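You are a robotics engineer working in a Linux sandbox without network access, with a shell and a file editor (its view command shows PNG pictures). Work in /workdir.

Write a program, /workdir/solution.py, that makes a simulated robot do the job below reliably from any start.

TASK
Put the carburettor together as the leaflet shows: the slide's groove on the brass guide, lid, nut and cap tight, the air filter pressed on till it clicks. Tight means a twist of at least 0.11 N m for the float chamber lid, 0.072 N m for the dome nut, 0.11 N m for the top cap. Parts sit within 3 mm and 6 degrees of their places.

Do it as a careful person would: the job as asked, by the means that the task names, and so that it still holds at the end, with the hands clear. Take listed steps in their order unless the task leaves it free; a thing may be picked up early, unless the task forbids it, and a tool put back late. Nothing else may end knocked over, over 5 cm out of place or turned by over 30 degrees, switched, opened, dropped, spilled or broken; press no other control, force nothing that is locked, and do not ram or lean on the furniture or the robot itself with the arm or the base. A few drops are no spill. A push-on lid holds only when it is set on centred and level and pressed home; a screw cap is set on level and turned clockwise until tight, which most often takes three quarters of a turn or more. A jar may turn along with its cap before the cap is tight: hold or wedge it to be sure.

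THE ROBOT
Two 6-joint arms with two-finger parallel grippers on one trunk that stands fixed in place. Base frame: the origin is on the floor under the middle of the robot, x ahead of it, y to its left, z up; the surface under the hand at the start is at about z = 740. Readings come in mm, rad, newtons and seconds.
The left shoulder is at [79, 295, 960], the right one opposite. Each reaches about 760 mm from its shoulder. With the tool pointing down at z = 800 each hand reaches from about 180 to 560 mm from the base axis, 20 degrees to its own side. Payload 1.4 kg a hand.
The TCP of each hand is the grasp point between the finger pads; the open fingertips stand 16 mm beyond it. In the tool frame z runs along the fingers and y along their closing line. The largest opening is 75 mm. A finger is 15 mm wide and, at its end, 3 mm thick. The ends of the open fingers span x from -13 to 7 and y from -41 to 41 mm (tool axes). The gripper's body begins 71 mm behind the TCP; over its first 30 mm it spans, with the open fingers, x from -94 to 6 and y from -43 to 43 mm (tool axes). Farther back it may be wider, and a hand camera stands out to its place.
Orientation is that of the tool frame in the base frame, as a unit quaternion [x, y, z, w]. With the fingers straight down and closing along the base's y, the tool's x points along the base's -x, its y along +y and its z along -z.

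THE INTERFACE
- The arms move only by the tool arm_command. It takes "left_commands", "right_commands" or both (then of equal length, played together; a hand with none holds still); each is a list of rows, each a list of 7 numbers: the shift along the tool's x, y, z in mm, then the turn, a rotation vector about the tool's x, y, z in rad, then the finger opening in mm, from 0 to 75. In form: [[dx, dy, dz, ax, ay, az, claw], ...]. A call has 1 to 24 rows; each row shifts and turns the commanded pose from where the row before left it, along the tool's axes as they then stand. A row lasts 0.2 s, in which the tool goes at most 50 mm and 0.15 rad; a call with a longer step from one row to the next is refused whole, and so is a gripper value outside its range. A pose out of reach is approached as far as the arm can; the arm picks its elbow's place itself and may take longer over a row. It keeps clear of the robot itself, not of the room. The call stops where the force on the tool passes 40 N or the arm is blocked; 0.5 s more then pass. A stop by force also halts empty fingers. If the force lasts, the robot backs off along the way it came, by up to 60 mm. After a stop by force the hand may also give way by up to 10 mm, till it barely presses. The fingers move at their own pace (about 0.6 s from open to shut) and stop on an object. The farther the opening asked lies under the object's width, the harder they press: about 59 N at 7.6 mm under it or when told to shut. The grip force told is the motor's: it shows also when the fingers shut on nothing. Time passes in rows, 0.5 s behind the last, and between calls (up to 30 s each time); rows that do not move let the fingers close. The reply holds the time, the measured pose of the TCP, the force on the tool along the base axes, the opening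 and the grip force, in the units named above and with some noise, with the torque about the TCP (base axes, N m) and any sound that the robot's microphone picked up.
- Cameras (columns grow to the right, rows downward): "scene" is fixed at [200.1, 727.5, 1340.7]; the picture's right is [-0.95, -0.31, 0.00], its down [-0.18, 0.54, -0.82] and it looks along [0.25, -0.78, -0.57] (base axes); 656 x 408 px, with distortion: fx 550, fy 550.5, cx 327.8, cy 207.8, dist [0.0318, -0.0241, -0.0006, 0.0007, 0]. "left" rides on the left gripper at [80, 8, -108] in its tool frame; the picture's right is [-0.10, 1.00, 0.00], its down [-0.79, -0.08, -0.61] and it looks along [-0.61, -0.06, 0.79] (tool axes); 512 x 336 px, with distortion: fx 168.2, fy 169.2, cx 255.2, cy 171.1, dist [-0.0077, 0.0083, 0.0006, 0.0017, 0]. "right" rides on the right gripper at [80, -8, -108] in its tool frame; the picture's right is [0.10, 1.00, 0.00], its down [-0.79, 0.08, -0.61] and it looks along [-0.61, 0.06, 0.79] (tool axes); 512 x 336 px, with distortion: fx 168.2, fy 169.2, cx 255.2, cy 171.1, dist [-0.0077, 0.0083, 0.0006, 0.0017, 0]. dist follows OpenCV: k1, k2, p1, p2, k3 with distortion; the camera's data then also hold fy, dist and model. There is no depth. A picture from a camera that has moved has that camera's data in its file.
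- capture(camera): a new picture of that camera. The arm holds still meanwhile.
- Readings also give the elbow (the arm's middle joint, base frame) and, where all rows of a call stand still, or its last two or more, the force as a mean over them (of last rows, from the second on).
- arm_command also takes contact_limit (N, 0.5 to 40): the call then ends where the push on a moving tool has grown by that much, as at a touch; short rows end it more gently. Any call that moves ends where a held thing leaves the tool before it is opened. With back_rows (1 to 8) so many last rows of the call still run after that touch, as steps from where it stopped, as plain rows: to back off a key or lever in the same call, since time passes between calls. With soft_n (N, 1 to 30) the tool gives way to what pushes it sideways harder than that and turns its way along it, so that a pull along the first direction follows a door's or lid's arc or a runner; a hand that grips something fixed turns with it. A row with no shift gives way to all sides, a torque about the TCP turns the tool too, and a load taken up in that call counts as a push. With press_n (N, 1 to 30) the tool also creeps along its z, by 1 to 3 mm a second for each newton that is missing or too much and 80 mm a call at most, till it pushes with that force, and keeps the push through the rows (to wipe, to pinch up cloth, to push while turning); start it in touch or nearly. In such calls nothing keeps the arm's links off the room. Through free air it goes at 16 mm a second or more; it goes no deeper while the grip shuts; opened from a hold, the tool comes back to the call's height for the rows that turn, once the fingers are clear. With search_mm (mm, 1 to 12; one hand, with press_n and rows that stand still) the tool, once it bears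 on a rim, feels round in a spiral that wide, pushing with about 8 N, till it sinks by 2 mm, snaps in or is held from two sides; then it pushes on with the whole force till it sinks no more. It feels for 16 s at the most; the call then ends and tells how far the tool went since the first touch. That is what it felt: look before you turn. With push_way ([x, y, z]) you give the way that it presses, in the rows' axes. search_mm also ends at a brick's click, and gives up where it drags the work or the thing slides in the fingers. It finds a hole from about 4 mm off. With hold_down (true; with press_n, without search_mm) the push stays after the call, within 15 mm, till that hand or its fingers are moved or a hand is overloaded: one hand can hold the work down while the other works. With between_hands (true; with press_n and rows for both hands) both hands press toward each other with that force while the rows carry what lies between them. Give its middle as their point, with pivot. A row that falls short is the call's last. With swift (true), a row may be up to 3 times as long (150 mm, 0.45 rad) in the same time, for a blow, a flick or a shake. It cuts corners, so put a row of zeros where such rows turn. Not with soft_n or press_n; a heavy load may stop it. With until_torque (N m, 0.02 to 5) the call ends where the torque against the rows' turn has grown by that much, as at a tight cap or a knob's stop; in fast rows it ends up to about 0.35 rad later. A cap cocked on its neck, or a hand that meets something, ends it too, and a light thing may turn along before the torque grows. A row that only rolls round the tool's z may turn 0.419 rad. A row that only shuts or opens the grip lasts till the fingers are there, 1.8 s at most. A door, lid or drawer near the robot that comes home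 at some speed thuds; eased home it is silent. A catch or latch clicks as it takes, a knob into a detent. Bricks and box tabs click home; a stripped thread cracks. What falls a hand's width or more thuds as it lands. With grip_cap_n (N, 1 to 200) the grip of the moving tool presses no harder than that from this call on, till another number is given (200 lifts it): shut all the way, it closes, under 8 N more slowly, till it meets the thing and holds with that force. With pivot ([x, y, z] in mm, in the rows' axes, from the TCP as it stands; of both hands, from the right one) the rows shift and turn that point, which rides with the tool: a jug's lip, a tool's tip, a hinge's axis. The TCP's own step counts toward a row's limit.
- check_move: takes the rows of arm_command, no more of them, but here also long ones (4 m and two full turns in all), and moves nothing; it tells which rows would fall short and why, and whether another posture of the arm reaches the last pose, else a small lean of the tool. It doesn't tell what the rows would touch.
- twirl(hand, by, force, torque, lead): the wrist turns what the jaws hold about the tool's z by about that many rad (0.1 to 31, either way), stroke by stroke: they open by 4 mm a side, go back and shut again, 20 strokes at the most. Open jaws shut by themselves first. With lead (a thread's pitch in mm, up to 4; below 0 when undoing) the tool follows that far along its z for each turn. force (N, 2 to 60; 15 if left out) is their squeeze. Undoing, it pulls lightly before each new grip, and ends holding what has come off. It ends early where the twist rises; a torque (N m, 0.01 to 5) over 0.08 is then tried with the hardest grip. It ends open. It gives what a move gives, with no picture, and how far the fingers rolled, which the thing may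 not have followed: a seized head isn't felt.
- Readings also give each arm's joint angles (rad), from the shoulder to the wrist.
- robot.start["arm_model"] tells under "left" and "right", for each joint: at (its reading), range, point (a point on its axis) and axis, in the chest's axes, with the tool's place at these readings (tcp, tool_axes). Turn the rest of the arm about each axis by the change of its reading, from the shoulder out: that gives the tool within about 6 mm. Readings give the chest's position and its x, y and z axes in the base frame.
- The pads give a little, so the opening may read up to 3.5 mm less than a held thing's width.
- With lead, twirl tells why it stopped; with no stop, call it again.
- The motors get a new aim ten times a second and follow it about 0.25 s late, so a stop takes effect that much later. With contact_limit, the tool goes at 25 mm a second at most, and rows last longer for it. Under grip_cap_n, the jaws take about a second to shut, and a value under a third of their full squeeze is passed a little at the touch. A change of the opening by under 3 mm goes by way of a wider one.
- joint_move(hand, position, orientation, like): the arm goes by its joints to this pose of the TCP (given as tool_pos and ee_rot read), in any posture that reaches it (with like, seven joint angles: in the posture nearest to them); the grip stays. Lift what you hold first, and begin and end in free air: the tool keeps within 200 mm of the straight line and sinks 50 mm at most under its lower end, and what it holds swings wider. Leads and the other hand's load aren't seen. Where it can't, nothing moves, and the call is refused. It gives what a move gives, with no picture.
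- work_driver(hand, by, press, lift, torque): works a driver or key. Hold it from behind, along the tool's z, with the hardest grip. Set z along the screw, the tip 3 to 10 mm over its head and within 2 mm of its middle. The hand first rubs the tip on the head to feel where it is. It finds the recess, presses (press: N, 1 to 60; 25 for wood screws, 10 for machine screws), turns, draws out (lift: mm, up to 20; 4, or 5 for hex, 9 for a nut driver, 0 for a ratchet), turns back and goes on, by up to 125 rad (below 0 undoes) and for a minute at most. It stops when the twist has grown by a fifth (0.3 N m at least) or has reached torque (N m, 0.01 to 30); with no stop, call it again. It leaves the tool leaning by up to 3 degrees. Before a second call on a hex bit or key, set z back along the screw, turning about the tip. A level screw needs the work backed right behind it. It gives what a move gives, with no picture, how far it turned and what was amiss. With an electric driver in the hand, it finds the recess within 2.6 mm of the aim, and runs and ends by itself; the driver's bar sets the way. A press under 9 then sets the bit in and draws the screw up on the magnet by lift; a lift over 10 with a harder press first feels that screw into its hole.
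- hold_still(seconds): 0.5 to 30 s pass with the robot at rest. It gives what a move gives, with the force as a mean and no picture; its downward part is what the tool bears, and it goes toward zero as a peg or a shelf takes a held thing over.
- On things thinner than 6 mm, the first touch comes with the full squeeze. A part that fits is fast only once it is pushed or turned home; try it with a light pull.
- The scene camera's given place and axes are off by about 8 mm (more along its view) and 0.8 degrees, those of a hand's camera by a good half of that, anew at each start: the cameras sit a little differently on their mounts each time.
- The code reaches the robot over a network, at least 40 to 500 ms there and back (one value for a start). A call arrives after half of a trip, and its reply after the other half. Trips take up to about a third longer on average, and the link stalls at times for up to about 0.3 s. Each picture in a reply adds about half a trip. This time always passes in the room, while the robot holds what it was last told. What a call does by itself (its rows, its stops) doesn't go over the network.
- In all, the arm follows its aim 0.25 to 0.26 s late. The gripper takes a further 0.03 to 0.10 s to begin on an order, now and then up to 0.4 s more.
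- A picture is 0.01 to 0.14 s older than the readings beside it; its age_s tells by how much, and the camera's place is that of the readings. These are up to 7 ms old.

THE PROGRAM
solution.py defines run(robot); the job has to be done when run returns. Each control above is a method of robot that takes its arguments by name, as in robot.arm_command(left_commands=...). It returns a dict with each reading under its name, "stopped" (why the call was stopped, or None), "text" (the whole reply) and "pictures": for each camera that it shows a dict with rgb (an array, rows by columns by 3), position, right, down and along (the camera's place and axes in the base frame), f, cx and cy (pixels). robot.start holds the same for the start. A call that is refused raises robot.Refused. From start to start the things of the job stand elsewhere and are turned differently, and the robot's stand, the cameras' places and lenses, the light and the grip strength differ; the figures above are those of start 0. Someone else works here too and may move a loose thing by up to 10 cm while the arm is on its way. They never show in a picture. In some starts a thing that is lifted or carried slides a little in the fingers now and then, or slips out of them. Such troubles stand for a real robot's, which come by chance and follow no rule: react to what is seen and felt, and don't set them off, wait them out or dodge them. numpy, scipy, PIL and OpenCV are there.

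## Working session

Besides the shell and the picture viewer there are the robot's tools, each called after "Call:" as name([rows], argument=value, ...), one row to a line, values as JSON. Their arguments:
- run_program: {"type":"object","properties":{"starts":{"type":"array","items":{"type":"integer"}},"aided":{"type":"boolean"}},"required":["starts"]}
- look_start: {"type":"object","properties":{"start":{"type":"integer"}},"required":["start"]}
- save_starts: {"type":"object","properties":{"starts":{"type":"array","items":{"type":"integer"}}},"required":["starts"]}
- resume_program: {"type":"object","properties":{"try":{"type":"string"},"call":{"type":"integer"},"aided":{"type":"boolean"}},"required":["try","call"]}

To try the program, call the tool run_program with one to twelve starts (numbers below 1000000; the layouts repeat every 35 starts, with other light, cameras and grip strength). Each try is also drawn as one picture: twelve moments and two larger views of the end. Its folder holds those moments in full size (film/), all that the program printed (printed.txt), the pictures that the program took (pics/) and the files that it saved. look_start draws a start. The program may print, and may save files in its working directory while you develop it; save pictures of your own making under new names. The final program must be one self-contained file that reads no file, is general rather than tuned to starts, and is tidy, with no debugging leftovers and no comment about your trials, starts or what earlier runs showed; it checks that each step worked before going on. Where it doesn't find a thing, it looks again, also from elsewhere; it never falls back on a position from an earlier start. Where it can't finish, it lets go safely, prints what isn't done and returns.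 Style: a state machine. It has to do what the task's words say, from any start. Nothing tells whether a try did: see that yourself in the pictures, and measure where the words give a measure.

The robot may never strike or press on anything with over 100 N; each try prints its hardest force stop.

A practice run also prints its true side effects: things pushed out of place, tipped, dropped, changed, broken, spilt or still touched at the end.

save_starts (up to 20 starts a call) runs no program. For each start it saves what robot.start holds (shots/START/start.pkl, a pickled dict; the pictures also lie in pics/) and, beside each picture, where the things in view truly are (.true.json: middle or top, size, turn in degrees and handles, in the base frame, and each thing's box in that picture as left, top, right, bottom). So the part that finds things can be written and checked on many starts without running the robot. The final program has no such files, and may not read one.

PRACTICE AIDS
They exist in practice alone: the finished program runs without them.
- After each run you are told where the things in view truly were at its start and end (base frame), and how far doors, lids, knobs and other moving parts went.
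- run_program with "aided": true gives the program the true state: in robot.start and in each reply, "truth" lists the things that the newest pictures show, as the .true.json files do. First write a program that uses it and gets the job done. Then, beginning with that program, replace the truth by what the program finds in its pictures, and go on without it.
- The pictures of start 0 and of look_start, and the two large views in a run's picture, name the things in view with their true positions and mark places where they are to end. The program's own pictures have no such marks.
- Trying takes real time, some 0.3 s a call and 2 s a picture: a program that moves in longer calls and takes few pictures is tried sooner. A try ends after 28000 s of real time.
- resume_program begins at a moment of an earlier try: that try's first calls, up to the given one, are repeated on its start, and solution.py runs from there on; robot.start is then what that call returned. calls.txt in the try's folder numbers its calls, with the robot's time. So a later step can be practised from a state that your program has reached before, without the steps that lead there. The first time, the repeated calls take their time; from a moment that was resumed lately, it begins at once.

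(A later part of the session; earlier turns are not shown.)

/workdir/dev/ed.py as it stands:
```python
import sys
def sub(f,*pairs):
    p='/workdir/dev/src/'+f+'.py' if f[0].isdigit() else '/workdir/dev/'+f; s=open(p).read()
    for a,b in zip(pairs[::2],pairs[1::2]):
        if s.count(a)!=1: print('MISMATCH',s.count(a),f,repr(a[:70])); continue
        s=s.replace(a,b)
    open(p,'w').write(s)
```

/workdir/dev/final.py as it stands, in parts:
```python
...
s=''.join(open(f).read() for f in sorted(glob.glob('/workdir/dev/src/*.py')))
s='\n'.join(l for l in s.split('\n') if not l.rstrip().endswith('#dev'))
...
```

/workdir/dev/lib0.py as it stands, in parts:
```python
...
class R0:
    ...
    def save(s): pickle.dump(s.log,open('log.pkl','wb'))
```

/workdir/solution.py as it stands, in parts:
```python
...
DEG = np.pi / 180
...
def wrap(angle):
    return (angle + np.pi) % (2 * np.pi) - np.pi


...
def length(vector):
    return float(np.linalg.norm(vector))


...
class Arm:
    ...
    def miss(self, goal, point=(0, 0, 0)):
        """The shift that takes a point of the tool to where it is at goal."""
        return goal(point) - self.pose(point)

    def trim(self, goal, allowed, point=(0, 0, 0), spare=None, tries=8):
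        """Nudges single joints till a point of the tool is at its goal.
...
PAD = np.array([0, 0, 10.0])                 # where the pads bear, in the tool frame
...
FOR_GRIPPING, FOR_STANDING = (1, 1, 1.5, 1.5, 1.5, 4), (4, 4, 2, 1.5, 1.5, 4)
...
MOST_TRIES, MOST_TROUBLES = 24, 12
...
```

```bash
cd /workdir/dev; python - <<'E'
from ed import sub
sub('70_job','''        arm.trim(pose, FOR_GRIPPING, PAD, tries=4)
''','''        arm.trim(pose, FOR_GRIPPING, PAD, tries=4)
        if length(arm.miss(pose, PAD)) > 3:
            arm.trim(pose, FOR_GRIPPING, PAD, tries=4)
''')
sub('70_job','wrap(angle - known) > 25 * DEG:\n            print','wrap(angle - min(known, 0)) > 25 * DEG:\n            print')
sub('70_job','self.tries = self.doubts = self.undone = bench.leeway = 0','self.tries = self.troubles = self.doubts = self.undone = bench.leeway = 0')
sub('70_job','MOST_TRIES, MOST_TROUBLES = 24, 12','MOST_TRIES, MOST_TROUBLES = 24, 12  # for one part')
E
python final.py; cp /workdir/solution.py final_049.py; rm -rf src_049; cp -r src src_049; diff final_045.py final_049.py | grep '^>' | cut -c1-125; python -c "
import importlib.util as u; s=u.spec_from_file_location('s','/workdir/solution.py'); m=u.module_from_spec(s); s.loader.exec_module(m); print('ok')"; rm -rf /workdir/__pycache__; timeout 200 python t19.py "[0,19,21]" 2>&1 | tail -4 | cut -c1-220
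```

```text
never read: []
undefined: set()
2756 lines
>     def relief(self, *but, sunk=0):
>         return Relief(np.maximum(self.ground - sunk, TABLE), self.things(*but))
>     makeshift: bool = False     # whether the part is taken in any way that the fingers get round it
>         own = Relief(np.full_like(self.bench.ground, TABLE), [(self.bench.shape(self.part), place)])
>     def rescue_errand(self):
>         """Takes a part out of a corner: the fingers may come nearer to the leaflet and take it from any side."""
>         planner = Planner(self.bench, self.part)
>         planner.relief = self.bench.relief(self.part, sunk=30)
>         if self.part.righted:
>             planner.yaw_costs = 3 * np.abs(np.sin(YAWS))
>         errand = planner.part_errand(aside=True)
>         return errand and Errand(errand.part, errand.grasp, errand.spot, makeshift=bool(self.part.righted))
> 
>             errand = self.part_errand() or self.clearing_errand() or self.rescue_errand()
> MOST_TRIES, MOST_TROUBLES = 24, 12  # for one part
>         self.relapses = 0           # how often the work has gone back from the nut to the lid
>     def take_hold(self, arm, pose, part, force, width=None, any_width=False):
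>         if length(arm.miss(pose, PAD)) > 3:
>             arm.trim(pose, FOR_GRIPPING, PAD, tries=4)
>         if not (arm.opening > 4 if any_width else arm.holds(width or part.width)):
>         self.take_hold(arm, bench.places[part] @ grasp, part, part.force, width, self.errand.makeshift)
>         bench.load = Load(part, arm, hold_of(part, tool, self.origin), unsure=self.errand.makeshift)
>     def back_to_lid(self):
>         """Has the lid tightened anew; it must be tighter than the nut, or it comes loose in the nut's stead."""
>         del self.done[STEPS.index(LID):]
>         self.thread, self.relapses = Thread(LID.thread, snug=True), self.relapses + 1
> 
>     def stroke_start(self, undoing=False):
>         ahead = Pose(R=about_z(-min(self.stroke.span, LAST_STROKE + OVERRUN) * undoing))
>         arm, part, start = self.stroke.arm, self.step, self.stroke_start(self.undoing)
>         most = 23 if part is LID and self.relapses else 15
>         inward = np.clip(CHAMBER / 2 - part.seat.p[0], -most, most) * (press > RUN_PRESS)
>         path = [arm.q] * 3 + arm.arc(centre, angle)
>         arm.push(path, [force / 3, force * 2 / 3] + [force] * (len(path) - 2), bearing)
>         if self.undone and not thread.nudges and wrap(angle - min(known, 0)) > 25 * DEG:
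>             print("the lid has come loose with the nut")
>             self.back_to_lid()
>             return State.CHOOSE
>         elif askew > 4.5 * DEG and self.relapses < 2:
>             print(f"the union's spout has turned by {askew / DEG:.0f} degrees with the nut")
>             self.back_to_lid()
>             self.tries = self.troubles = self.doubts = self.undone = bench.leeway = 0
>             if part is UNION and NUT in bench.fitted:
>                 self.thread = Thread(NUT.thread, snug=True, spout_right=True)
>                 if self.relapses < 3:
>                     self.free_union()
ok
0 11  flo:L0 lid:L0/90 uni:L0 nut:L0/120 sli:L0 (spr R0) spr:L0 (cap R20) cap:L0/120 (bod L0 370,120/150) fil:L50 3s
19 11  (flo L-20) flo:R0 lid:R0/105 uni:R0 (nut L-20) nut:R0/120 sli:R20 spr:R0 cap:R0/120 (bod R0 390,0/30) fil:R50 3s
21 12  (flo L-20) flo:R0 (bod R0 290,-10/-165) lid:R0/90 uni:R0 (nut R-20) nut:R0/120 sli:L0 spr:R0 cap:R0/120 (bod R0 380,-30/30) fil:R50 4s
```

```bash
cd /workdir; cmp solution.py dev/final_049.py && echo same; wc -l solution.py; python -c "import solution; print('ok')"
```

```text
same
2755 solution.py
ok
```

Call:
run_program(starts=[336,317,423,428,431,433,435,437,440,442,446,449])

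```text
start 336: the program ran to its end; ended at 2148 s after 1125 calls; force stops 0; side effects: none; picture: runs/049_start336/film.png
truly, at the start (base frame, mm): carburettor body middle [307.0, -89.0, 778.0], turned -61.0 degrees; brass float middle [194.0, 3.0, 758.0], turned 101.0 degrees; fuel union middle [472.0, -68.0, 745.0], turned 113.0 degrees; throttle slide middle [468.0, 60.0, 757.0], turned 74.0 degrees; slide spring middle [255.0, -205.0, 755.0], turned -46.0 degrees; float chamber lid middle [442.0, -132.0, 757.0], turned 20.0 degrees; dome nut middle [204.0, -149.0, 748.0], turned 64.0 degrees; top cap middle [277.0, -260.0, 754.0], turned -20.0 degrees; air filter middle [393.0, -251.0, 754.0], turned -69.0 degrees; sprocket middle [475.0, 240.0, 761.0], turned -70.0 degrees; carburettor leaflet middle [642.0, -66.0, 873.0], turned -89.0 degrees
truly, at the end (base frame, mm): carburettor body middle [413.0, -12.0, 778.0], turned 151.0 degrees; fuel union middle [444.0, -25.0, 807.0], turned 151.0 degrees; float chamber lid middle [438.0, -21.0, 802.0], turned -23.0 degrees; dome nut middle [438.0, -21.0, 820.0], turned 104.0 degrees; top cap middle [398.0, 2.0, 825.0], turned -46.0 degrees; air filter middle [417.0, 37.0, 774.0], turned 151.0 degrees; sprocket middle [475.0, 240.0, 761.0], turned -70.0 degrees; wheel hub middle [475.0, 405.0, 768.0], turned -90.0 degrees
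FETCH: the arm stopped: row 9 (row 9: the arm would meet the robot's body; short by 4.0 mm and 0.035 rad)
FETCH: the arm stopped: row 4 (row 4: the arm would meet the robot's body; short by 4.0 mm and 0.0 rad)
CARRY: the arm stopped: stopped in row 9 (left hand): the held thing left the tool; the commanded pose is now the measured one
the slide has slipped out
The carburettor is put together.

start 317: the program ran to its end; ended at 1889 s after 950 calls; force stops 0; side effects: none; picture: runs/049_start317/film.png
truly, at the start (base frame, mm): carburettor body middle [424.0, 9.0, 778.0], turned -107.0 degrees; brass float middle [525.0, -129.0, 758.0], turned 70.0 degrees; fuel union middle [343.0, -94.0, 745.0], turned -90.0 degrees; throttle slide middle [482.0, 163.0, 757.0], turned -42.0 degrees; slide spring middle [244.0, -70.0, 755.0], turned -62.0 degrees; float chamber lid middle [415.0, -116.0, 757.0], turned -98.0 degrees; dome nut middle [274.0, 7.0, 748.0], turned -75.0 degrees; top cap middle [265.0, 94.0, 754.0], turned 6.0 degrees; air filter middle [329.0, 71.0, 754.0], turned 9.0 degrees; sprocket middle [475.0, 290.0, 761.0], turned -70.0 degrees; carburettor leaflet middle [707.0, -7.0, 873.0], turned -89.0 degrees; wheel hub middle [475.0, 455.0, 768.0], turned -90.0 degrees
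truly, at the end (base frame, mm): carburettor body middle [351.0, -60.0, 778.0], turned 30.0 degrees; fuel union middle [324.0, -80.0, 807.0], turned 30.0 degrees; float chamber lid middle [330.0, -76.0, 802.0], turned 158.0 degrees; dome nut middle [330.0, -76.0, 820.0], turned 28.0 degrees; top cap middle [370.0, -53.0, 825.0], turned -95.0 degrees; air filter middle [390.0, -88.0, 774.0], turned -150.0 degrees; sprocket middle [475.0, 290.0, 761.0], turned -70.0 degrees; wheel hub middle [475.0, 455.0, 768.0], turned -90.0 degrees
SCREW: the arm stopped: stopped in row 9 (left hand): the arm was blocked; the commanded pose is now the measured one
The carburettor is put together.

start 423: the program ran to its end; ended at 1783 s after 893 calls; force stops 0; side effects: none; picture: runs/049_start423/film.png
truly, at the start (base frame, mm): carburettor body middle [493.0, 1.0, 778.0], turned 76.0 degrees; brass float middle [292.0, 98.0, 758.0], turned 11.0 degrees; fuel union middle [399.0, 26.0, 745.0], turned -101.0 degrees; throttle slide middle [422.0, -158.0, 757.0], turned 167.0 degrees; slide spring middle [461.0, 179.0, 755.0], turned -107.0 degrees; float chamber lid middle [356.0, 157.0, 757.0], turned -24.0 degrees; dome nut middle [455.0, 79.0, 748.0], turned 11.0 degrees; top cap middle [318.0, -14.0, 754.0], turned 79.0 degrees; air filter middle [273.0, -132.0, 754.0], turned 17.0 degrees; sprocket middle [525.0, 340.0, 761.0], turned -70.0 degrees; carburettor leaflet middle [676.0, 26.0, 873.0], turned -83.0 degrees
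truly, at the end (base frame, mm): carburettor body middle [369.0, -9.0, 778.0], turned 31.0 degrees; fuel union middle [343.0, -29.0, 807.0], turned 31.0 degrees; float chamber lid middle [348.0, -25.0, 802.0], turned -109.0 degrees; dome nut middle [348.0, -25.0, 820.0], turned -33.0 degrees; top cap middle [388.0, -2.0, 825.0], turned -9.0 degrees; air filter middle [409.0, -36.0, 774.0], turned -149.0 degrees; sprocket middle [525.0, 340.0, 761.0], turned -70.0 degrees; wheel hub middle [525.0, 505.0, 768.0], turned -90.0 degrees
The carburettor is put together.

start 428: the program ran to its end; ended at 2210 s after 1152 calls; force stops 0; side effects: none; picture: runs/049_start428/film.png
truly, at the start (base frame, mm): carburettor body middle [430.0, 63.0, 778.0], turned 142.0 degrees; brass float middle [418.0, 146.0, 758.0], turned -5.0 degrees; fuel union middle [519.0, 186.0, 745.0], turned 25.0 degrees; throttle slide middle [468.0, 185.0, 757.0], turned -44.0 degrees; slide spring middle [288.0, 131.0, 755.0], turned -148.0 degrees; float chamber lid middle [532.0, -38.0, 757.0], turned -116.0 degrees; dome nut middle [574.0, 47.0, 748.0], turned 13.0 degrees; top cap middle [365.0, 153.0, 754.0], turned 76.0 degrees; air filter middle [296.0, -7.0, 754.0], turned 96.0 degrees; sprocket middle [525.0, 390.0, 761.0], turned -70.0 degrees; wheel hub middle [525.0, 555.0, 768.0], turned -90.0 degrees
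truly, at the end (base frame, mm): carburettor body middle [410.0, -13.0, 778.0], turned 150.0 degrees; fuel union middle [440.0, -26.0, 807.0], turned 150.0 degrees; float chamber lid middle [435.0, -23.0, 802.0], turned -24.0 degrees; dome nut middle [435.0, -23.0, 820.0], turned 177.0 degrees; top cap middle [395.0, 0.0, 825.0], turned -122.0 degrees; air filter middle [415.0, 35.0, 774.0], turned 150.0 degrees; sprocket middle [525.0, 390.0, 761.0], turned -70.0 degrees; wheel hub middle [525.0, 555.0, 768.0], turned -90.0 degrees
SCREW: the arm stopped: stopped in row 7 (left hand): the arm was blocked; the commanded pose is now the measured one
AIM: the cap does not go in
The carburettor is put together.

start 431: the program ran to its end; ended at 2424 s after 1223 calls; force stops 0; side effects: none; picture: runs/049_start431/film.png
truly, at the start (base frame, mm): carburettor body middle [388.0, -34.0, 778.0], turned -152.0 degrees; brass float middle [550.0, -98.0, 758.0], turned 18.0 degrees; fuel union middle [547.0, 57.0, 745.0], turned 30.0 degrees; throttle slide middle [345.0, -153.0, 757.0], turned -41.0 degrees; slide spring middle [570.0, -55.0, 755.0], turned 126.0 degrees; float chamber lid middle [370.0, 208.0, 757.0], turned 73.0 degrees; dome nut middle [576.0, 160.0, 748.0], turned 151.0 degrees; top cap middle [448.0, -132.0, 754.0], turned -55.0 degrees; air filter middle [607.0, 38.0, 754.0], turned -1.0 degrees; sprocket middle [625.0, 340.0, 761.0], turned -70.0 degrees
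truly, at the end (base frame, mm): carburettor body middle [399.0, -17.0, 778.0], turned 149.0 degrees; fuel union middle [429.0, -30.0, 807.0], turned 149.0 degrees; float chamber lid middle [424.0, -26.0, 802.0], turned -128.0 degrees; dome nut middle [424.0, -26.0, 820.0], turned 85.0 degrees; top cap middle [384.0, -3.0, 825.0], turned 155.0 degrees; air filter middle [405.0, 32.0, 774.0], turned 149.0 degrees; sprocket middle [625.0, 340.0, 761.0], turned -70.0 degrees
the nut has slid in the fingers
The carburettor is put together.

start 433: the program ran to its end; ended at 1594 s after 914 calls; force stops 0; side effects: none; picture: runs/049_start433/film.png
truly, at the start (base frame, mm): carburettor body middle [259.0, -84.0, 778.0], turned 99.0 degrees; brass float middle [479.0, -43.0, 758.0], turned -166.0 degrees; fuel union middle [343.0, -75.0, 745.0], turned -78.0 degrees; throttle slide middle [428.0, 0.0, 757.0], turned -143.0 degrees; slide spring middle [352.0, -167.0, 755.0], turned 22.0 degrees; float chamber lid middle [266.0, 136.0, 757.0], turned -143.0 degrees; dome nut middle [300.0, -221.0, 748.0], turned 150.0 degrees; top cap middle [399.0, 68.0, 754.0], turned 145.0 degrees; air filter middle [487.0, -206.0, 754.0], turned -10.0 degrees; wheel hub middle [475.0, 455.0, 768.0], turned -90.0 degrees; sprocket middle [475.0, 290.0, 761.0], turned -70.0 degrees; wheel hub leaflet middle [724.0, 455.0, 873.0], turned -90.0 degrees
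truly, at the end (base frame, mm): carburettor body middle [355.0, -28.0, 778.0], turned 30.0 degrees; fuel union middle [328.0, -48.0, 807.0], turned 27.0 degrees; float chamber lid middle [335.0, -45.0, 802.0], turned -96.0 degrees; dome nut middle [335.0, -45.0, 820.0], turned 144.0 degrees; top cap middle [375.0, -22.0, 825.0], turned 79.0 degrees; air filter middle [395.0, -56.0, 774.0], turned -150.0 degrees; sprocket middle [475.0, 290.0, 761.0], turned -70.0 degrees; wheel hub middle [475.0, 455.0, 768.0], turned -90.0 degrees
The carburettor is put together.

start 435: the program ran to its end; ended at 2344 s after 1087 calls; force stops 0; side effects: none; picture: runs/049_start435/film.png
truly, at the start (base frame, mm): carburettor body middle [530.0, 55.0, 778.0], turned 158.0 degrees; brass float middle [513.0, 166.0, 758.0], turned 89.0 degrees; fuel union middle [441.0, 122.0, 745.0], turned -170.0 degrees; throttle slide middle [414.0, 167.0, 757.0], turned 0.0 degrees; slide spring middle [351.0, -73.0, 755.0], turned -21.0 degrees; float chamber lid middle [340.0, -162.0, 757.0], turned -65.0 degrees; dome nut middle [443.0, 34.0, 748.0], turned -59.0 degrees; top cap middle [314.0, 59.0, 754.0], turned 166.0 degrees; air filter middle [249.0, -17.0, 754.0], turned -107.0 degrees; sprocket middle [525.0, 340.0, 761.0], turned -70.0 degrees
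truly, at the end (base frame, mm): carburettor body middle [359.0, -41.0, 778.0], turned 30.0 degrees; fuel union middle [332.0, -61.0, 807.0], turned 31.0 degrees; float chamber lid middle [338.0, -57.0, 802.0], turned 146.0 degrees; dome nut middle [338.0, -57.0, 820.0], turned 116.0 degrees; top cap middle [378.0, -34.0, 825.0], turned -114.0 degrees; air filter middle [398.0, -69.0, 774.0], turned 30.0 degrees; sprocket middle [525.0, 340.0, 761.0], turned -70.0 degrees; wheel hub middle [525.0, 505.0, 768.0], turned -90.0 degrees
The carburettor is put together.

start 437: the program ran to its end; ended at 2123 s after 1134 calls; force stops 0; side effects: none; picture: runs/049_start437/film.png
truly, at the start (base frame, mm): carburettor body middle [424.0, -131.0, 778.0], turned 83.0 degrees; brass float middle [372.0, 163.0, 758.0], turned 14.0 degrees; fuel union middle [488.0, -43.0, 745.0], turned -28.0 degrees; throttle slide middle [346.0, -137.0, 757.0], turned 36.0 degrees; slide spring middle [584.0, -58.0, 755.0], turned 92.0 degrees; float chamber lid middle [548.0, 124.0, 757.0], turned 44.0 degrees; dome nut middle [368.0, 16.0, 748.0], turned -137.0 degrees; top cap middle [537.0, -204.0, 754.0], turned 28.0 degrees; air filter middle [467.0, 61.0, 754.0], turned 26.0 degrees
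truly, at the end (base frame, mm): carburettor body middle [370.0, -34.0, 778.0], turned 31.0 degrees; fuel union middle [344.0, -53.0, 807.0], turned 28.0 degrees; float chamber lid middle [350.0, -50.0, 802.0], turned 17.0 degrees; dome nut middle [350.0, -50.0, 820.0], turned -96.0 degrees; top cap middle [390.0, -27.0, 825.0], turned 74.0 degrees; air filter middle [410.0, -62.0, 774.0], turned 31.0 degrees; sprocket middle [575.0, 290.0, 761.0], turned -70.0 degrees; wheel hub middle [575.0, 455.0, 768.0], turned -90.0 degrees
the float has slid in the fingers
The carburettor is put together.

start 440: the program ran to its end; ended at 1616 s after 554 calls; force stops 0; side effects: none; picture: runs/049_start440/film.png
truly, at the start (base frame, mm): carburettor body middle [451.0, -150.0, 778.0], turned 59.0 degrees; brass float middle [699.0, 134.0, 758.0], turned -88.0 degrees; fuel union middle [479.0, -39.0, 745.0], turned 85.0 degrees; throttle slide middle [324.0, -89.0, 757.0], turned -75.0 degrees; slide spring middle [390.0, -31.0, 755.0], turned -175.0 degrees; float chamber lid middle [454.0, 96.0, 757.0], turned -21.0 degrees; dome nut middle [568.0, -38.0, 748.0], turned -78.0 degrees; top cap middle [655.0, 36.0, 754.0], turned -9.0 degrees; air filter middle [341.0, 138.0, 754.0], turned -33.0 degrees; carburettor leaflet middle [546.0, -331.0, 873.0], turned -176.0 degrees
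truly, at the end (base frame, mm): carburettor body middle [480.0, -144.0, 780.0], turned 89.0 degrees; brass float middle [477.0, -170.0, 772.0], turned -8.0 degrees; fuel union middle [479.0, -39.0, 745.0], turned 85.0 degrees; throttle slide middle [324.0, -89.0, 757.0], turned -75.0 degrees; slide spring middle [390.0, -31.0, 755.0], turned -175.0 degrees; float chamber lid middle [454.0, 96.0, 757.0], turned -21.0 degrees; dome nut middle [568.0, -38.0, 748.0], turned -78.0 degrees; top cap middle [655.0, 36.0, 754.0], turned -9.0 degrees; air filter middle [341.0, 138.0, 754.0], turned -33.0 degrees; carburettor leaflet middle [546.0, -331.0, 873.0], turned -176.0 degrees
SET_DOWN: the arm stopped: stopped in row 11 (right hand): the held thing left the tool; the commanded pose is now the measured one
the body has slipped out
CHOOSE: the body is not found
CHOOSE: the body is not found
CHOOSE: the body is not found
CHOOSE: the body is not found
CHOOSE: the body is not found
CHOOSE: the body is not found
CHOOSE: the body is not found
CHOOSE: the body is not found
CHOOSE: the body is not found
CHOOSE: the body is not found
CHOOSE: the body is not found
CHOOSE: the lid makes no headway
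Not done: the lid is not fitted; the union is not fitted; the nut is not fitted; the slide is not fitted; the spring is not fitted; the cap is not fitted; the filter is not fitted

start 442: the program ran to its end; ended at 2625 s after 1292 calls; force stops 0; side effects: none; picture: runs/049_start442/film.png
truly, at the start (base frame, mm): carburettor body middle [460.0, -66.0, 778.0], turned 98.0 degrees; brass float middle [529.0, 202.0, 758.0], turned 10.0 degrees; fuel union middle [422.0, 50.0, 745.0], turned 176.0 degrees; throttle slide middle [410.0, 136.0, 757.0], turned 11.0 degrees; slide spring middle [381.0, -119.0, 755.0], turned -45.0 degrees; float chamber lid middle [361.0, 205.0, 757.0], turned 122.0 degrees; dome nut middle [623.0, 64.0, 748.0], turned 17.0 degrees; top cap middle [308.0, 82.0, 754.0], turned -114.0 degrees; air filter middle [604.0, -40.0, 754.0], turned -144.0 degrees; sprocket middle [575.0, 390.0, 761.0], turned -70.0 degrees; wheel hub middle [575.0, 555.0, 768.0], turned -90.0 degrees
truly, at the end (base frame, mm): carburettor body middle [374.0, -20.0, 778.0], turned 31.0 degrees; fuel union middle [348.0, -40.0, 807.0], turned 26.0 degrees; float chamber lid middle [354.0, -36.0, 802.0], turned -50.0 degrees; dome nut middle [354.0, -36.0, 820.0], turned 30.0 degrees; top cap middle [393.0, -13.0, 825.0], turned 27.0 degrees; air filter middle [414.0, -47.0, 774.0], turned -149.0 degrees; sprocket middle [575.0, 390.0, 761.0], turned -70.0 degrees
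SCREW: the arm stopped: stopped in row 12 (right hand): the arm was blocked; the commanded pose is now the measured one
The carburettor is put together.

start 446: the program ran to its end; ended at 1662 s after 913 calls; force stops 0; side effects: none; picture: runs/049_start446/film.png
truly, at the start (base frame, mm): carburettor body middle [542.0, 62.0, 778.0], turned -133.0 degrees; brass float middle [334.0, 235.0, 758.0], turned 7.0 degrees; fuel union middle [359.0, 166.0, 745.0], turned -35.0 degrees; throttle slide middle [433.0, 9.0, 757.0], turned 57.0 degrees; slide spring middle [440.0, -119.0, 755.0], turned 73.0 degrees; float chamber lid middle [423.0, 211.0, 757.0], turned -124.0 degrees; dome nut middle [403.0, 128.0, 748.0], turned -4.0 degrees; top cap middle [536.0, 208.0, 754.0], turned -87.0 degrees; air filter middle [365.0, -88.0, 754.0], turned -72.0 degrees; sprocket middle [525.0, 390.0, 761.0], turned -70.0 degrees
truly, at the end (base frame, mm): carburettor body middle [381.0, 31.0, 778.0], turned 150.0 degrees; fuel union middle [411.0, 19.0, 807.0], turned 152.0 degrees; float chamber lid middle [405.0, 22.0, 802.0], turned -109.0 degrees; dome nut middle [405.0, 22.0, 820.0], turned -33.0 degrees; top cap middle [365.0, 45.0, 825.0], turned 16.0 degrees; air filter middle [385.0, 80.0, 774.0], turned -30.0 degrees; sprocket middle [525.0, 390.0, 761.0], turned -70.0 degrees; wheel hub middle [525.0, 555.0, 768.0], turned -90.0 degrees
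The carburettor is put together.

start 449: the program ran to its end; ended at 1694 s after 833 calls; force stops 0; side effects: none; picture: runs/049_start449/film.png
truly, at the start (base frame, mm): carburettor body middle [481.0, 56.0, 778.0], turned 77.0 degrees; brass float middle [502.0, 196.0, 758.0], turned 33.0 degrees; fuel union middle [388.0, 209.0, 745.0], turned -78.0 degrees; throttle slide middle [368.0, -52.0, 757.0], turned 6.0 degrees; slide spring middle [449.0, 137.0, 755.0], turned -118.0 degrees; float chamber lid middle [356.0, 16.0, 757.0], turned -76.0 degrees; dome nut middle [394.0, 69.0, 748.0], turned 171.0 degrees; top cap middle [562.0, -26.0, 754.0], turned 176.0 degrees; air filter middle [279.0, -20.0, 754.0], turned 93.0 degrees; sprocket middle [525.0, 390.0, 761.0], turned -70.0 degrees; carburettor leaflet middle [723.0, 77.0, 873.0], turned -89.0 degrees; wheel hub middle [525.0, 555.0, 768.0], turned -90.0 degrees
truly, at the end (base frame, mm): carburettor body middle [395.0, 44.0, 778.0], turned 151.0 degrees; fuel union middle [426.0, 32.0, 807.0], turned 150.0 degrees; float chamber lid middle [420.0, 35.0, 802.0], turned -26.0 degrees; dome nut middle [420.0, 35.0, 820.0], turned 153.0 degrees; top cap middle [380.0, 57.0, 825.0], turned -170.0 degrees; air filter middle [400.0, 92.0, 774.0], turned 151.0 degrees; sprocket middle [525.0, 390.0, 761.0], turned -70.0 degrees; wheel hub middle [525.0, 555.0, 768.0], turned -90.0 degrees
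The carburettor is put together.
```

```bash
cd /workdir/runs/049_start440; cat printed.txt | head -40; wc -l calls.txt; ls pics | wc -l; ls pics | tail -80 | head -40; sed -n 150,300p calls.txt | cut -c1-200
```

```text
SET_DOWN: the arm stopped: stopped in row 11 (right hand): the held thing left the tool; the commanded pose is now the measured one
the body has slipped out
CHOOSE: the body is not found
CHOOSE: the body is not found
CHOOSE: the body is not found
CHOOSE: the body is not found
CHOOSE: the body is not found
CHOOSE: the body is not found
CHOOSE: the body is not found
CHOOSE: the body is not found
CHOOSE: the body is not found
CHOOSE: the body is not found
CHOOSE: the body is not found
CHOOSE: the lid makes no headway
Not done: the lid is not fitted; the union is not fitted; the nut is not fitted; the slide is not fitted; the spring is not fitted; the cap is not fitted; the filter is not fitted
554 calls.txt
334
471_right.json
471_right.png
473_right.json
473_right.png
476_right.json
476_right.png
479_right.json
479_right.png
489_left.json
489_left.png
491_left.json
491_left.png
493_left.json
493_left.png
496_left.json
496_left.png
499_left.json
499_left.png
502_left.json
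502_left.png
507_right.json
507_right.png
509_right.json
509_right.png
512_right.json
512_right.png
515_right.json
515_right.png
518_right.json
518_right.png
521_right.json
521_right.png
530_left.json
530_left.png
532_left.json
532_left.png
535_left.json
535_left.png
537_left.json
537_left.png
150 352.0 s capture
151 357.7 s arm_command
152 358.9 s arm_command
153 359.0 s capture
154 364.8 s arm_command
155 368.8 s arm_command
156 389.3 s arm_command
157 390.2 s arm_command
158 391.2 s arm_command
159 392.2 s arm_command
160 397.8 s arm_command
161 399.6 s arm_command
162 399.7 s capture
163 405.0 s arm_command
164 405.1 s capture
165 410.8 s arm_command
166 411.8 s arm_command
167 411.9 s capture
168 417.2 s arm_command
169 417.3 s capture
170 423.1 s arm_command
171 425.7 s arm_command
172 425.8 s capture
173 431.7 s arm_command
174 433.2 s arm_command
175 433.2 s capture
176 439.0 s arm_command
177 440.8 s arm_command
178 446.3 s arm_command
179 448.1 s arm_command
180 448.2 s capture
181 453.6 s arm_command
182 453.7 s capture
183 459.4 s arm_command
184 460.4 s arm_command
185 460.5 s capture
186 466.1 s arm_command
187 466.2 s capture
188 472.0 s arm_command
189 474.6 s arm_command
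190 474.7 s capture
191 480.4 s arm_command
192 481.8 s arm_command
193 481.9 s capture
194 487.7 s arm_command
195 489.5 s arm_command
196 510.9 s arm_command
197 511.9 s arm_command
198 512.9 s arm_command
199 513.9 s arm_command
200 519.4 s arm_command
201 521.4 s arm_command
202 521.5 s capture
203 526.6 s arm_command
204 526.6 s capture
205 532.4 s arm_command
206 532.5 s capture
207 538.0 s arm_command
208 538.1 s capture
209 543.9 s arm_command
210 545.3 s arm_command
211 545.4 s capture
212 551.3 s arm_command
213 552.7 s arm_command
214 552.8 s capture
215 554.3 s arm_command
216 559.8 s arm_command
217 564.0 s arm_command
218 569.6 s arm_command
219 571.6 s arm_command
220 571.7 s capture
221 576.8 s arm_command
222 576.9 s capture
223 582.6 s arm_command
224 582.7 s capture
225 588.2 s arm_command
226 588.3 s capture
227 594.3 s arm_command
228 595.7 s arm_command
229 595.8 s capture
230 601.5 s arm_command
231 602.9 s arm_command
232 603.1 s capture
233 608.9 s arm_command
234 613.0 s arm_command
235 632.1 s arm_command
236 633.2 s arm_command
237 634.1 s arm_command
238 635.1 s arm_command
239 640.6 s arm_command
240 642.4 s arm_command
241 642.5 s capture
242 647.6 s arm_command
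243 647.6 s capture
244 653.4 s arm_command
245 653.5 s capture
246 659.2 s arm_command
247 660.0 s arm_command
248 660.1 s capture
249 665.8 s arm_command
250 666.8 s arm_command
251 666.9 s capture
252 672.6 s arm_command
253 673.6 s arm_command
254 673.7 s capture
255 679.5 s arm_command
256 683.9 s arm_command
257 689.5 s arm_command
258 691.4 s arm_command
259 691.5 s capture
260 696.6 s arm_command
261 696.7 s capture
262 702.5 s arm_command
263 702.6 s capture
264 708.3 s arm_command
265 709.1 s arm_command
266 709.2 s capture
267 715.0 s arm_command
268 716.0 s arm_command
269 716.1 s capture
270 721.9 s arm_command
271 723.0 s arm_command
272 723.1 s capture
273 728.9 s arm_command
274 733.2 s arm_command
275 753.8 s arm_command
276 754.8 s arm_command
277 755.8 s arm_command
278 756.8 s arm_command
279 762.3 s arm_command
280 764.1 s arm_command
281 764.2 s capture
282 769.5 s arm_command
283 769.6 s capture
284 775.3 s arm_command
285 776.5 s arm_command
286 776.6 s capture
287 782.2 s arm_command
288 782.2 s capture
289 788.1 s arm_command
290 791.0 s arm_command
291 791.0 s capture
292 796.9 s arm_command
293 798.3 s arm_command
294 798.4 s capture
295 804.2 s arm_command
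296 806.2 s arm_command
297 811.7 s arm_command
298 813.5 s arm_command
299 813.6 s capture
300 818.7 s arm_command
```

View /workdir/runs/049_start440/film.png

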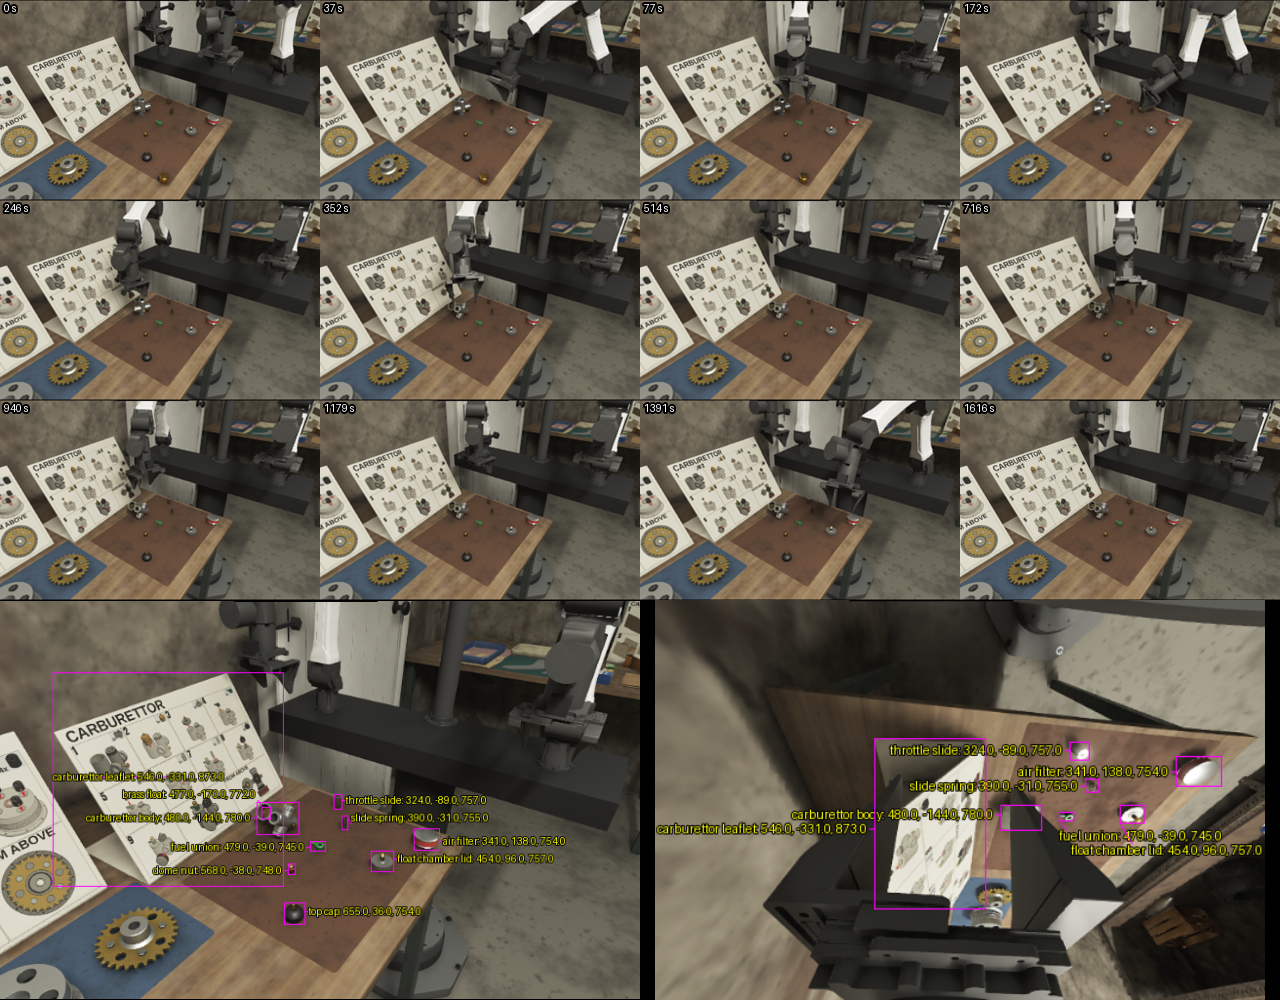

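```bash
cd /workdir/runs/049_start440; sed -n 95,140p calls.txt | cut -c1-160; ls pics | grep png | sed -n 30,60p | tr '\n' ' '; cd /workdir/dev; cat t90.py | head -30
```

```text
95 233.3 s arm_command
96 234.7 s arm_command
97 236.1 s arm_command
98 236.2 s capture
99 237.4 s arm_command
100 238.6 s arm_command
101 240.3 s arm_command
102 240.3 s capture
103 246.4 s arm_command
104 248.0 s arm_command
105 248.1 s capture
106 251.1 s arm_command
107 251.2 s capture
108 252.9 s arm_command
109 253.9 s arm_command
110 255.1 s arm_command
111 255.2 s capture
112 257.3 s arm_command
113 259.1 s arm_command
114 259.2 s capture
115 262.2 s arm_command
116 263.0 s joint_move
117 263.8 s joint_move
118 264.8 s arm_command
119 265.9 s arm_command
120 266.9 s arm_command
121 268.1 s arm_command
122 273.5 s arm_command
123 276.3 s arm_command
124 281.8 s arm_command
125 281.8 s capture
126 287.1 s arm_command
127 287.1 s capture
128 292.8 s arm_command
129 292.9 s capture
130 298.6 s arm_command
131 298.7 s capture
132 304.5 s arm_command
133 305.5 s arm_command
134 305.6 s capture
135 311.3 s arm_command
136 312.5 s arm_command
137 312.6 s capture
138 318.3 s arm_command
139 322.3 s arm_command
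140 327.6 s arm_command
123_right.png 127_right.png 131_right.png 133_right.png 137_right.png 140_right.png 153_left.png 155_left.png 158_left.png 160_left.png 163_left.png 167_left.png 171_right.png 174_right.png 176_right.png 178_right.png 182_right.png 185_right.png 195_left.png 197_left.png 201_left.png 203_left.png 206_left.png 210_left.png 215_right.png 217_right.png 221_right.png 223_right.png 226_right.png 229_right.png 240_left.png import sys,glob,cv2,numpy as np,os
run=sys.argv[1]; a,b,st=map(int,sys.argv[2:5]); box=list(map(int,sys.argv[5:9])) if len(sys.argv)>5 else [186,100,326,220]; k=float(sys.argv[9]) if len(sys.argv)>9 else 1.3
fs=sorted(glob.glob('/workdir/runs/%s/pics/*.png'%run),key=lambda f:int(os.path.basename(f).split('_')[0]))
caps=[l.split() for l in open('/workdir/runs/%s/calls.txt'%run) if 'capture' in l]
ims=[]
for f in fs:
    n=int(os.path.basename(f).split('_')[0])
    if a<=n<=b: 
        im=cv2.imread(f)[box[1]:box[3],box[0]:box[2]]; im=cv2.resize(im,None,fx=k,fy=k,interpolation=cv2.INTER_CUBIC); cv2.putText(im,os.path.basename(f)[:-4][:7],(2,12),0,.45,(0,255,255)); ims.append(im)
ims=ims[::st]; w=1500//ims[0].shape[1]
while len(ims)%w: ims.append(0*ims[0])
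cv2.imwrite('/workdir/view/a.png',np.vstack([np.hstack(ims[i:i+w]) for i in range(0,len(ims),w)])); print(len(ims))
```

```bash
cd /workdir; python - <<'E'
from PIL import Image
import glob
runs=[336,317,423,428,431,433,435,437,442,446,449]
ims=[]
for r in runs:
    im=Image.open(f'runs/049_start{r}/film.png').convert('RGB')
    ims.append(im.crop((0,600,640,1000)))
W=Image.new('RGB',(640*3,400*4))
for i,im in enumerate(ims): W.paste(im,((i%3)*640,(i//3)*400))
W.save('view/ends049.png')
E
ls runs/049_start423/film | tail -4
```

```text
08_1027s.png
09_1268s.png
10_1485s.png
11_1783s.png
```

```bash
cd /workdir/dev; python t90.py 049_start440 150 260 1 0 0 512 336 0.58; ls /workdir/runs/049_start440/pics | grep png | sort -n | tr '\n' ' ' | cut -c1-900
```

```text
35
000_left.png 000_right.png 000_scene.png 004_left.png 007_left.png 010_left.png 012_left.png 017_left.png 021_left.png 028_right.png 031_right.png 034_right.png 036_right.png 041_right.png 045_right.png 052_left.png 055_left.png 064_left.png 067_left.png 071_left.png 084_left.png 092_right.png 094_right.png 102_right.png 105_right.png 109_right.png 111_right.png 115_right.png 119_right.png 123_right.png 127_right.png 131_right.png 133_right.png 137_right.png 140_right.png 153_left.png 155_left.png 158_left.png 160_left.png 163_left.png 167_left.png 171_right.png 174_right.png 176_right.png 178_right.png 182_right.png 185_right.png 195_left.png 197_left.png 201_left.png 203_left.png 206_left.png 210_left.png 215_right.png 217_right.png 221_right.png 223_right.png 226_right.png 229_right.png 240_left.png 242_left.png 244_left.png 246_left.png 250_left.png 253_left.png 259_right.png 262_rig
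```

View /workdir/view/ends049.png

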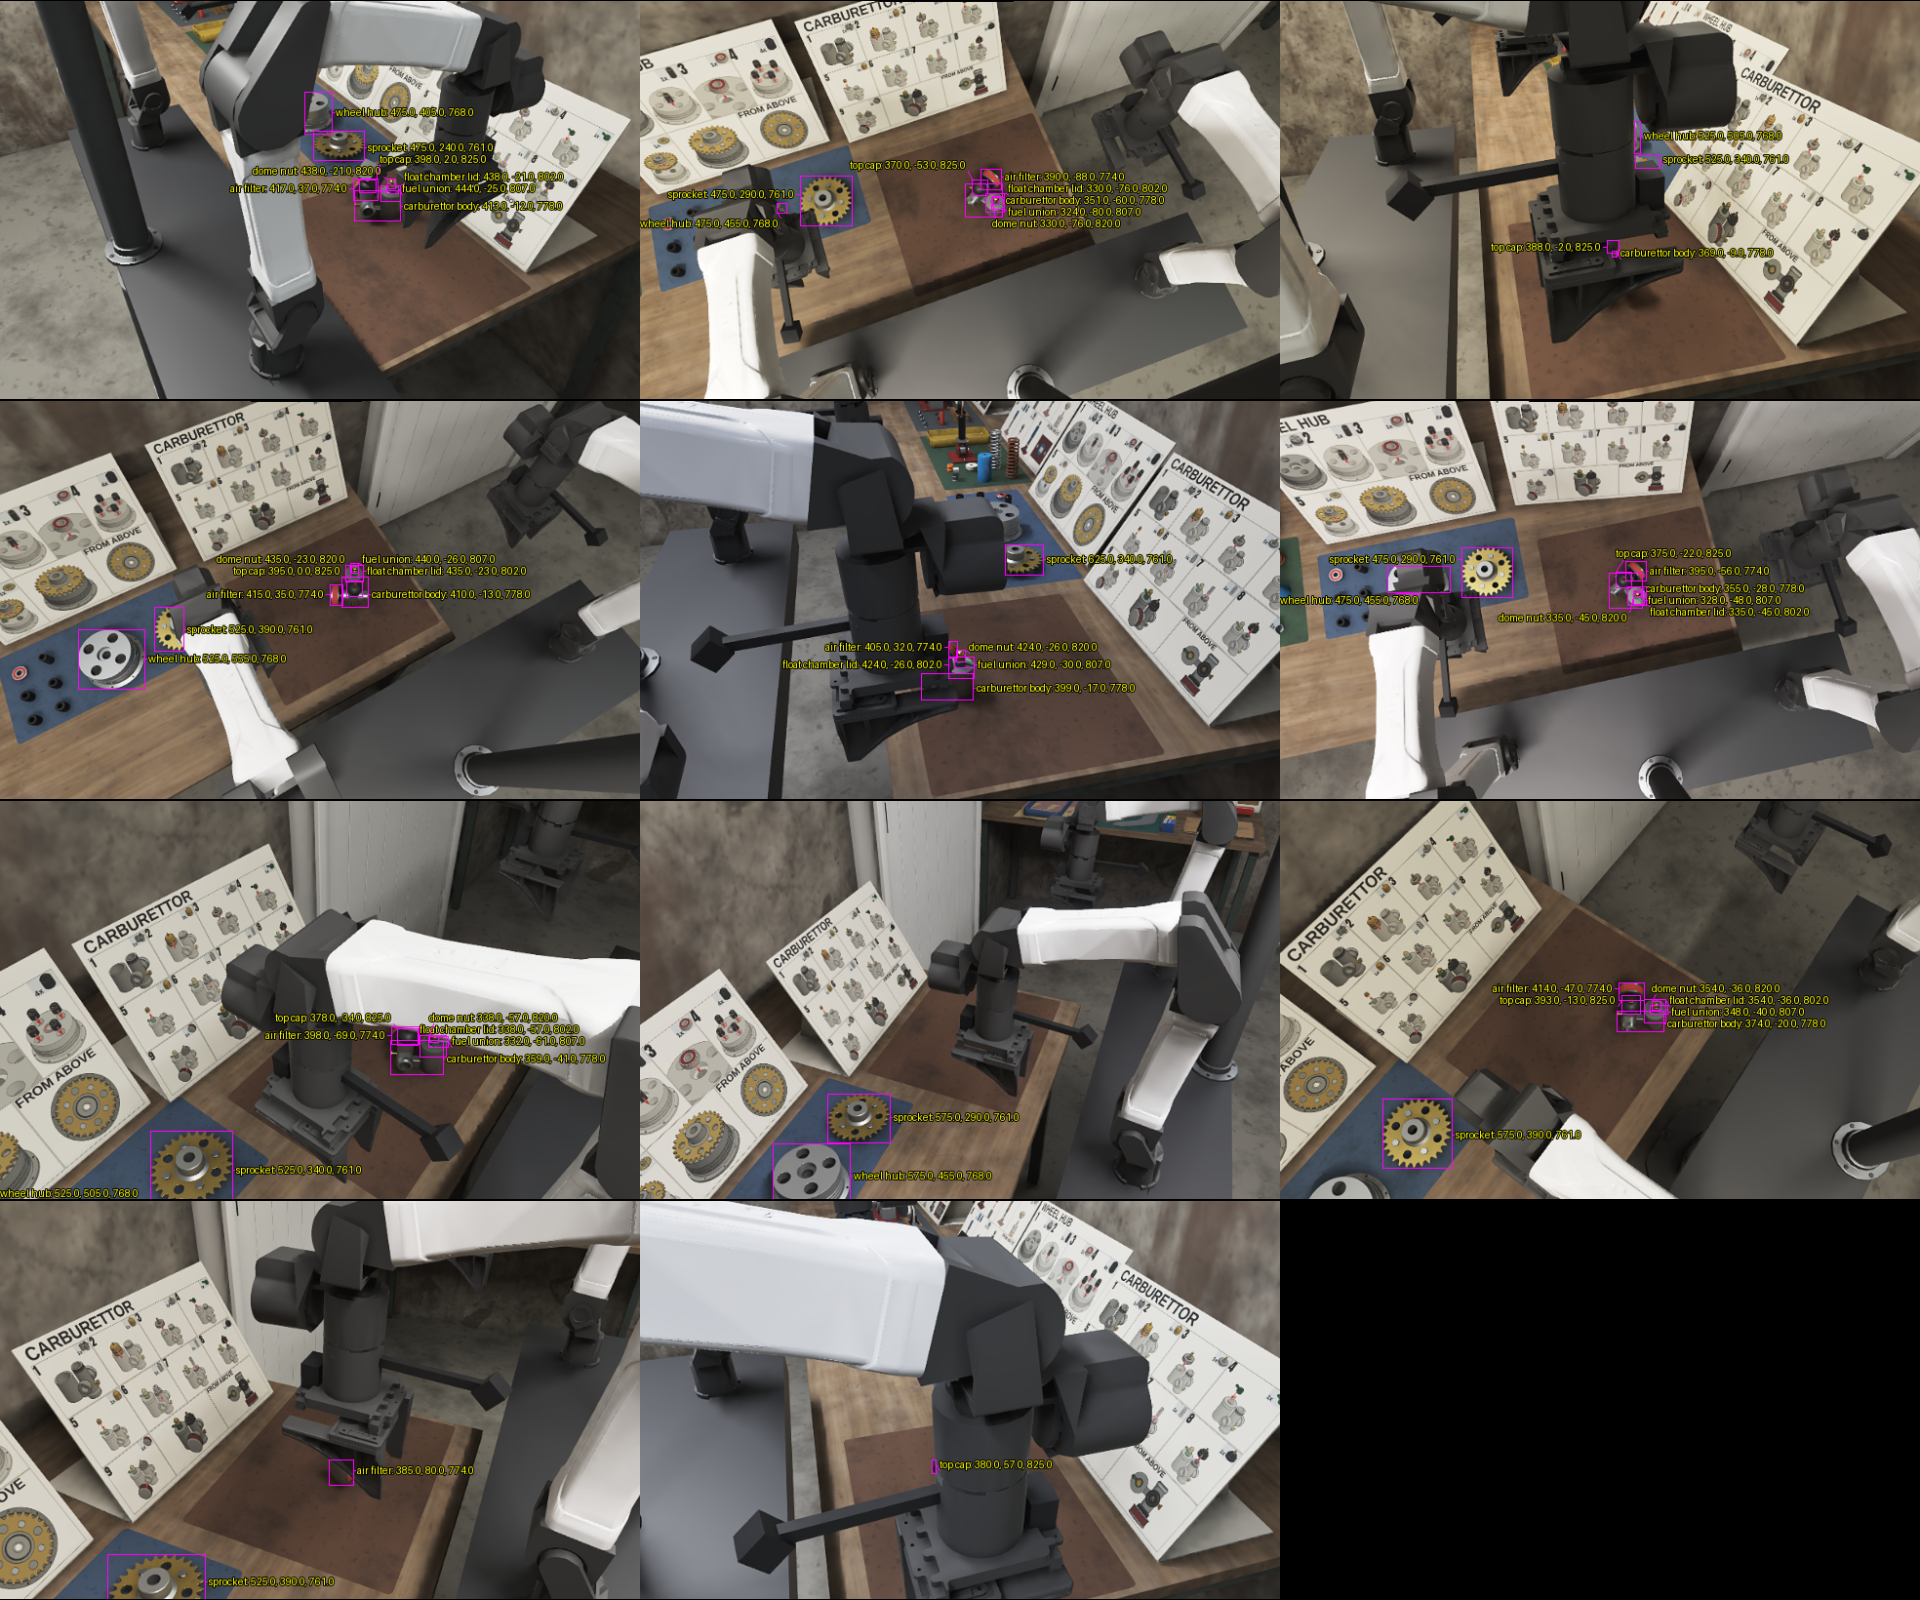

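```bash
cd /workdir/dev; python t90.py 049_start440 100 145 1 0 0 512 336 0.72
```

```text
12
```

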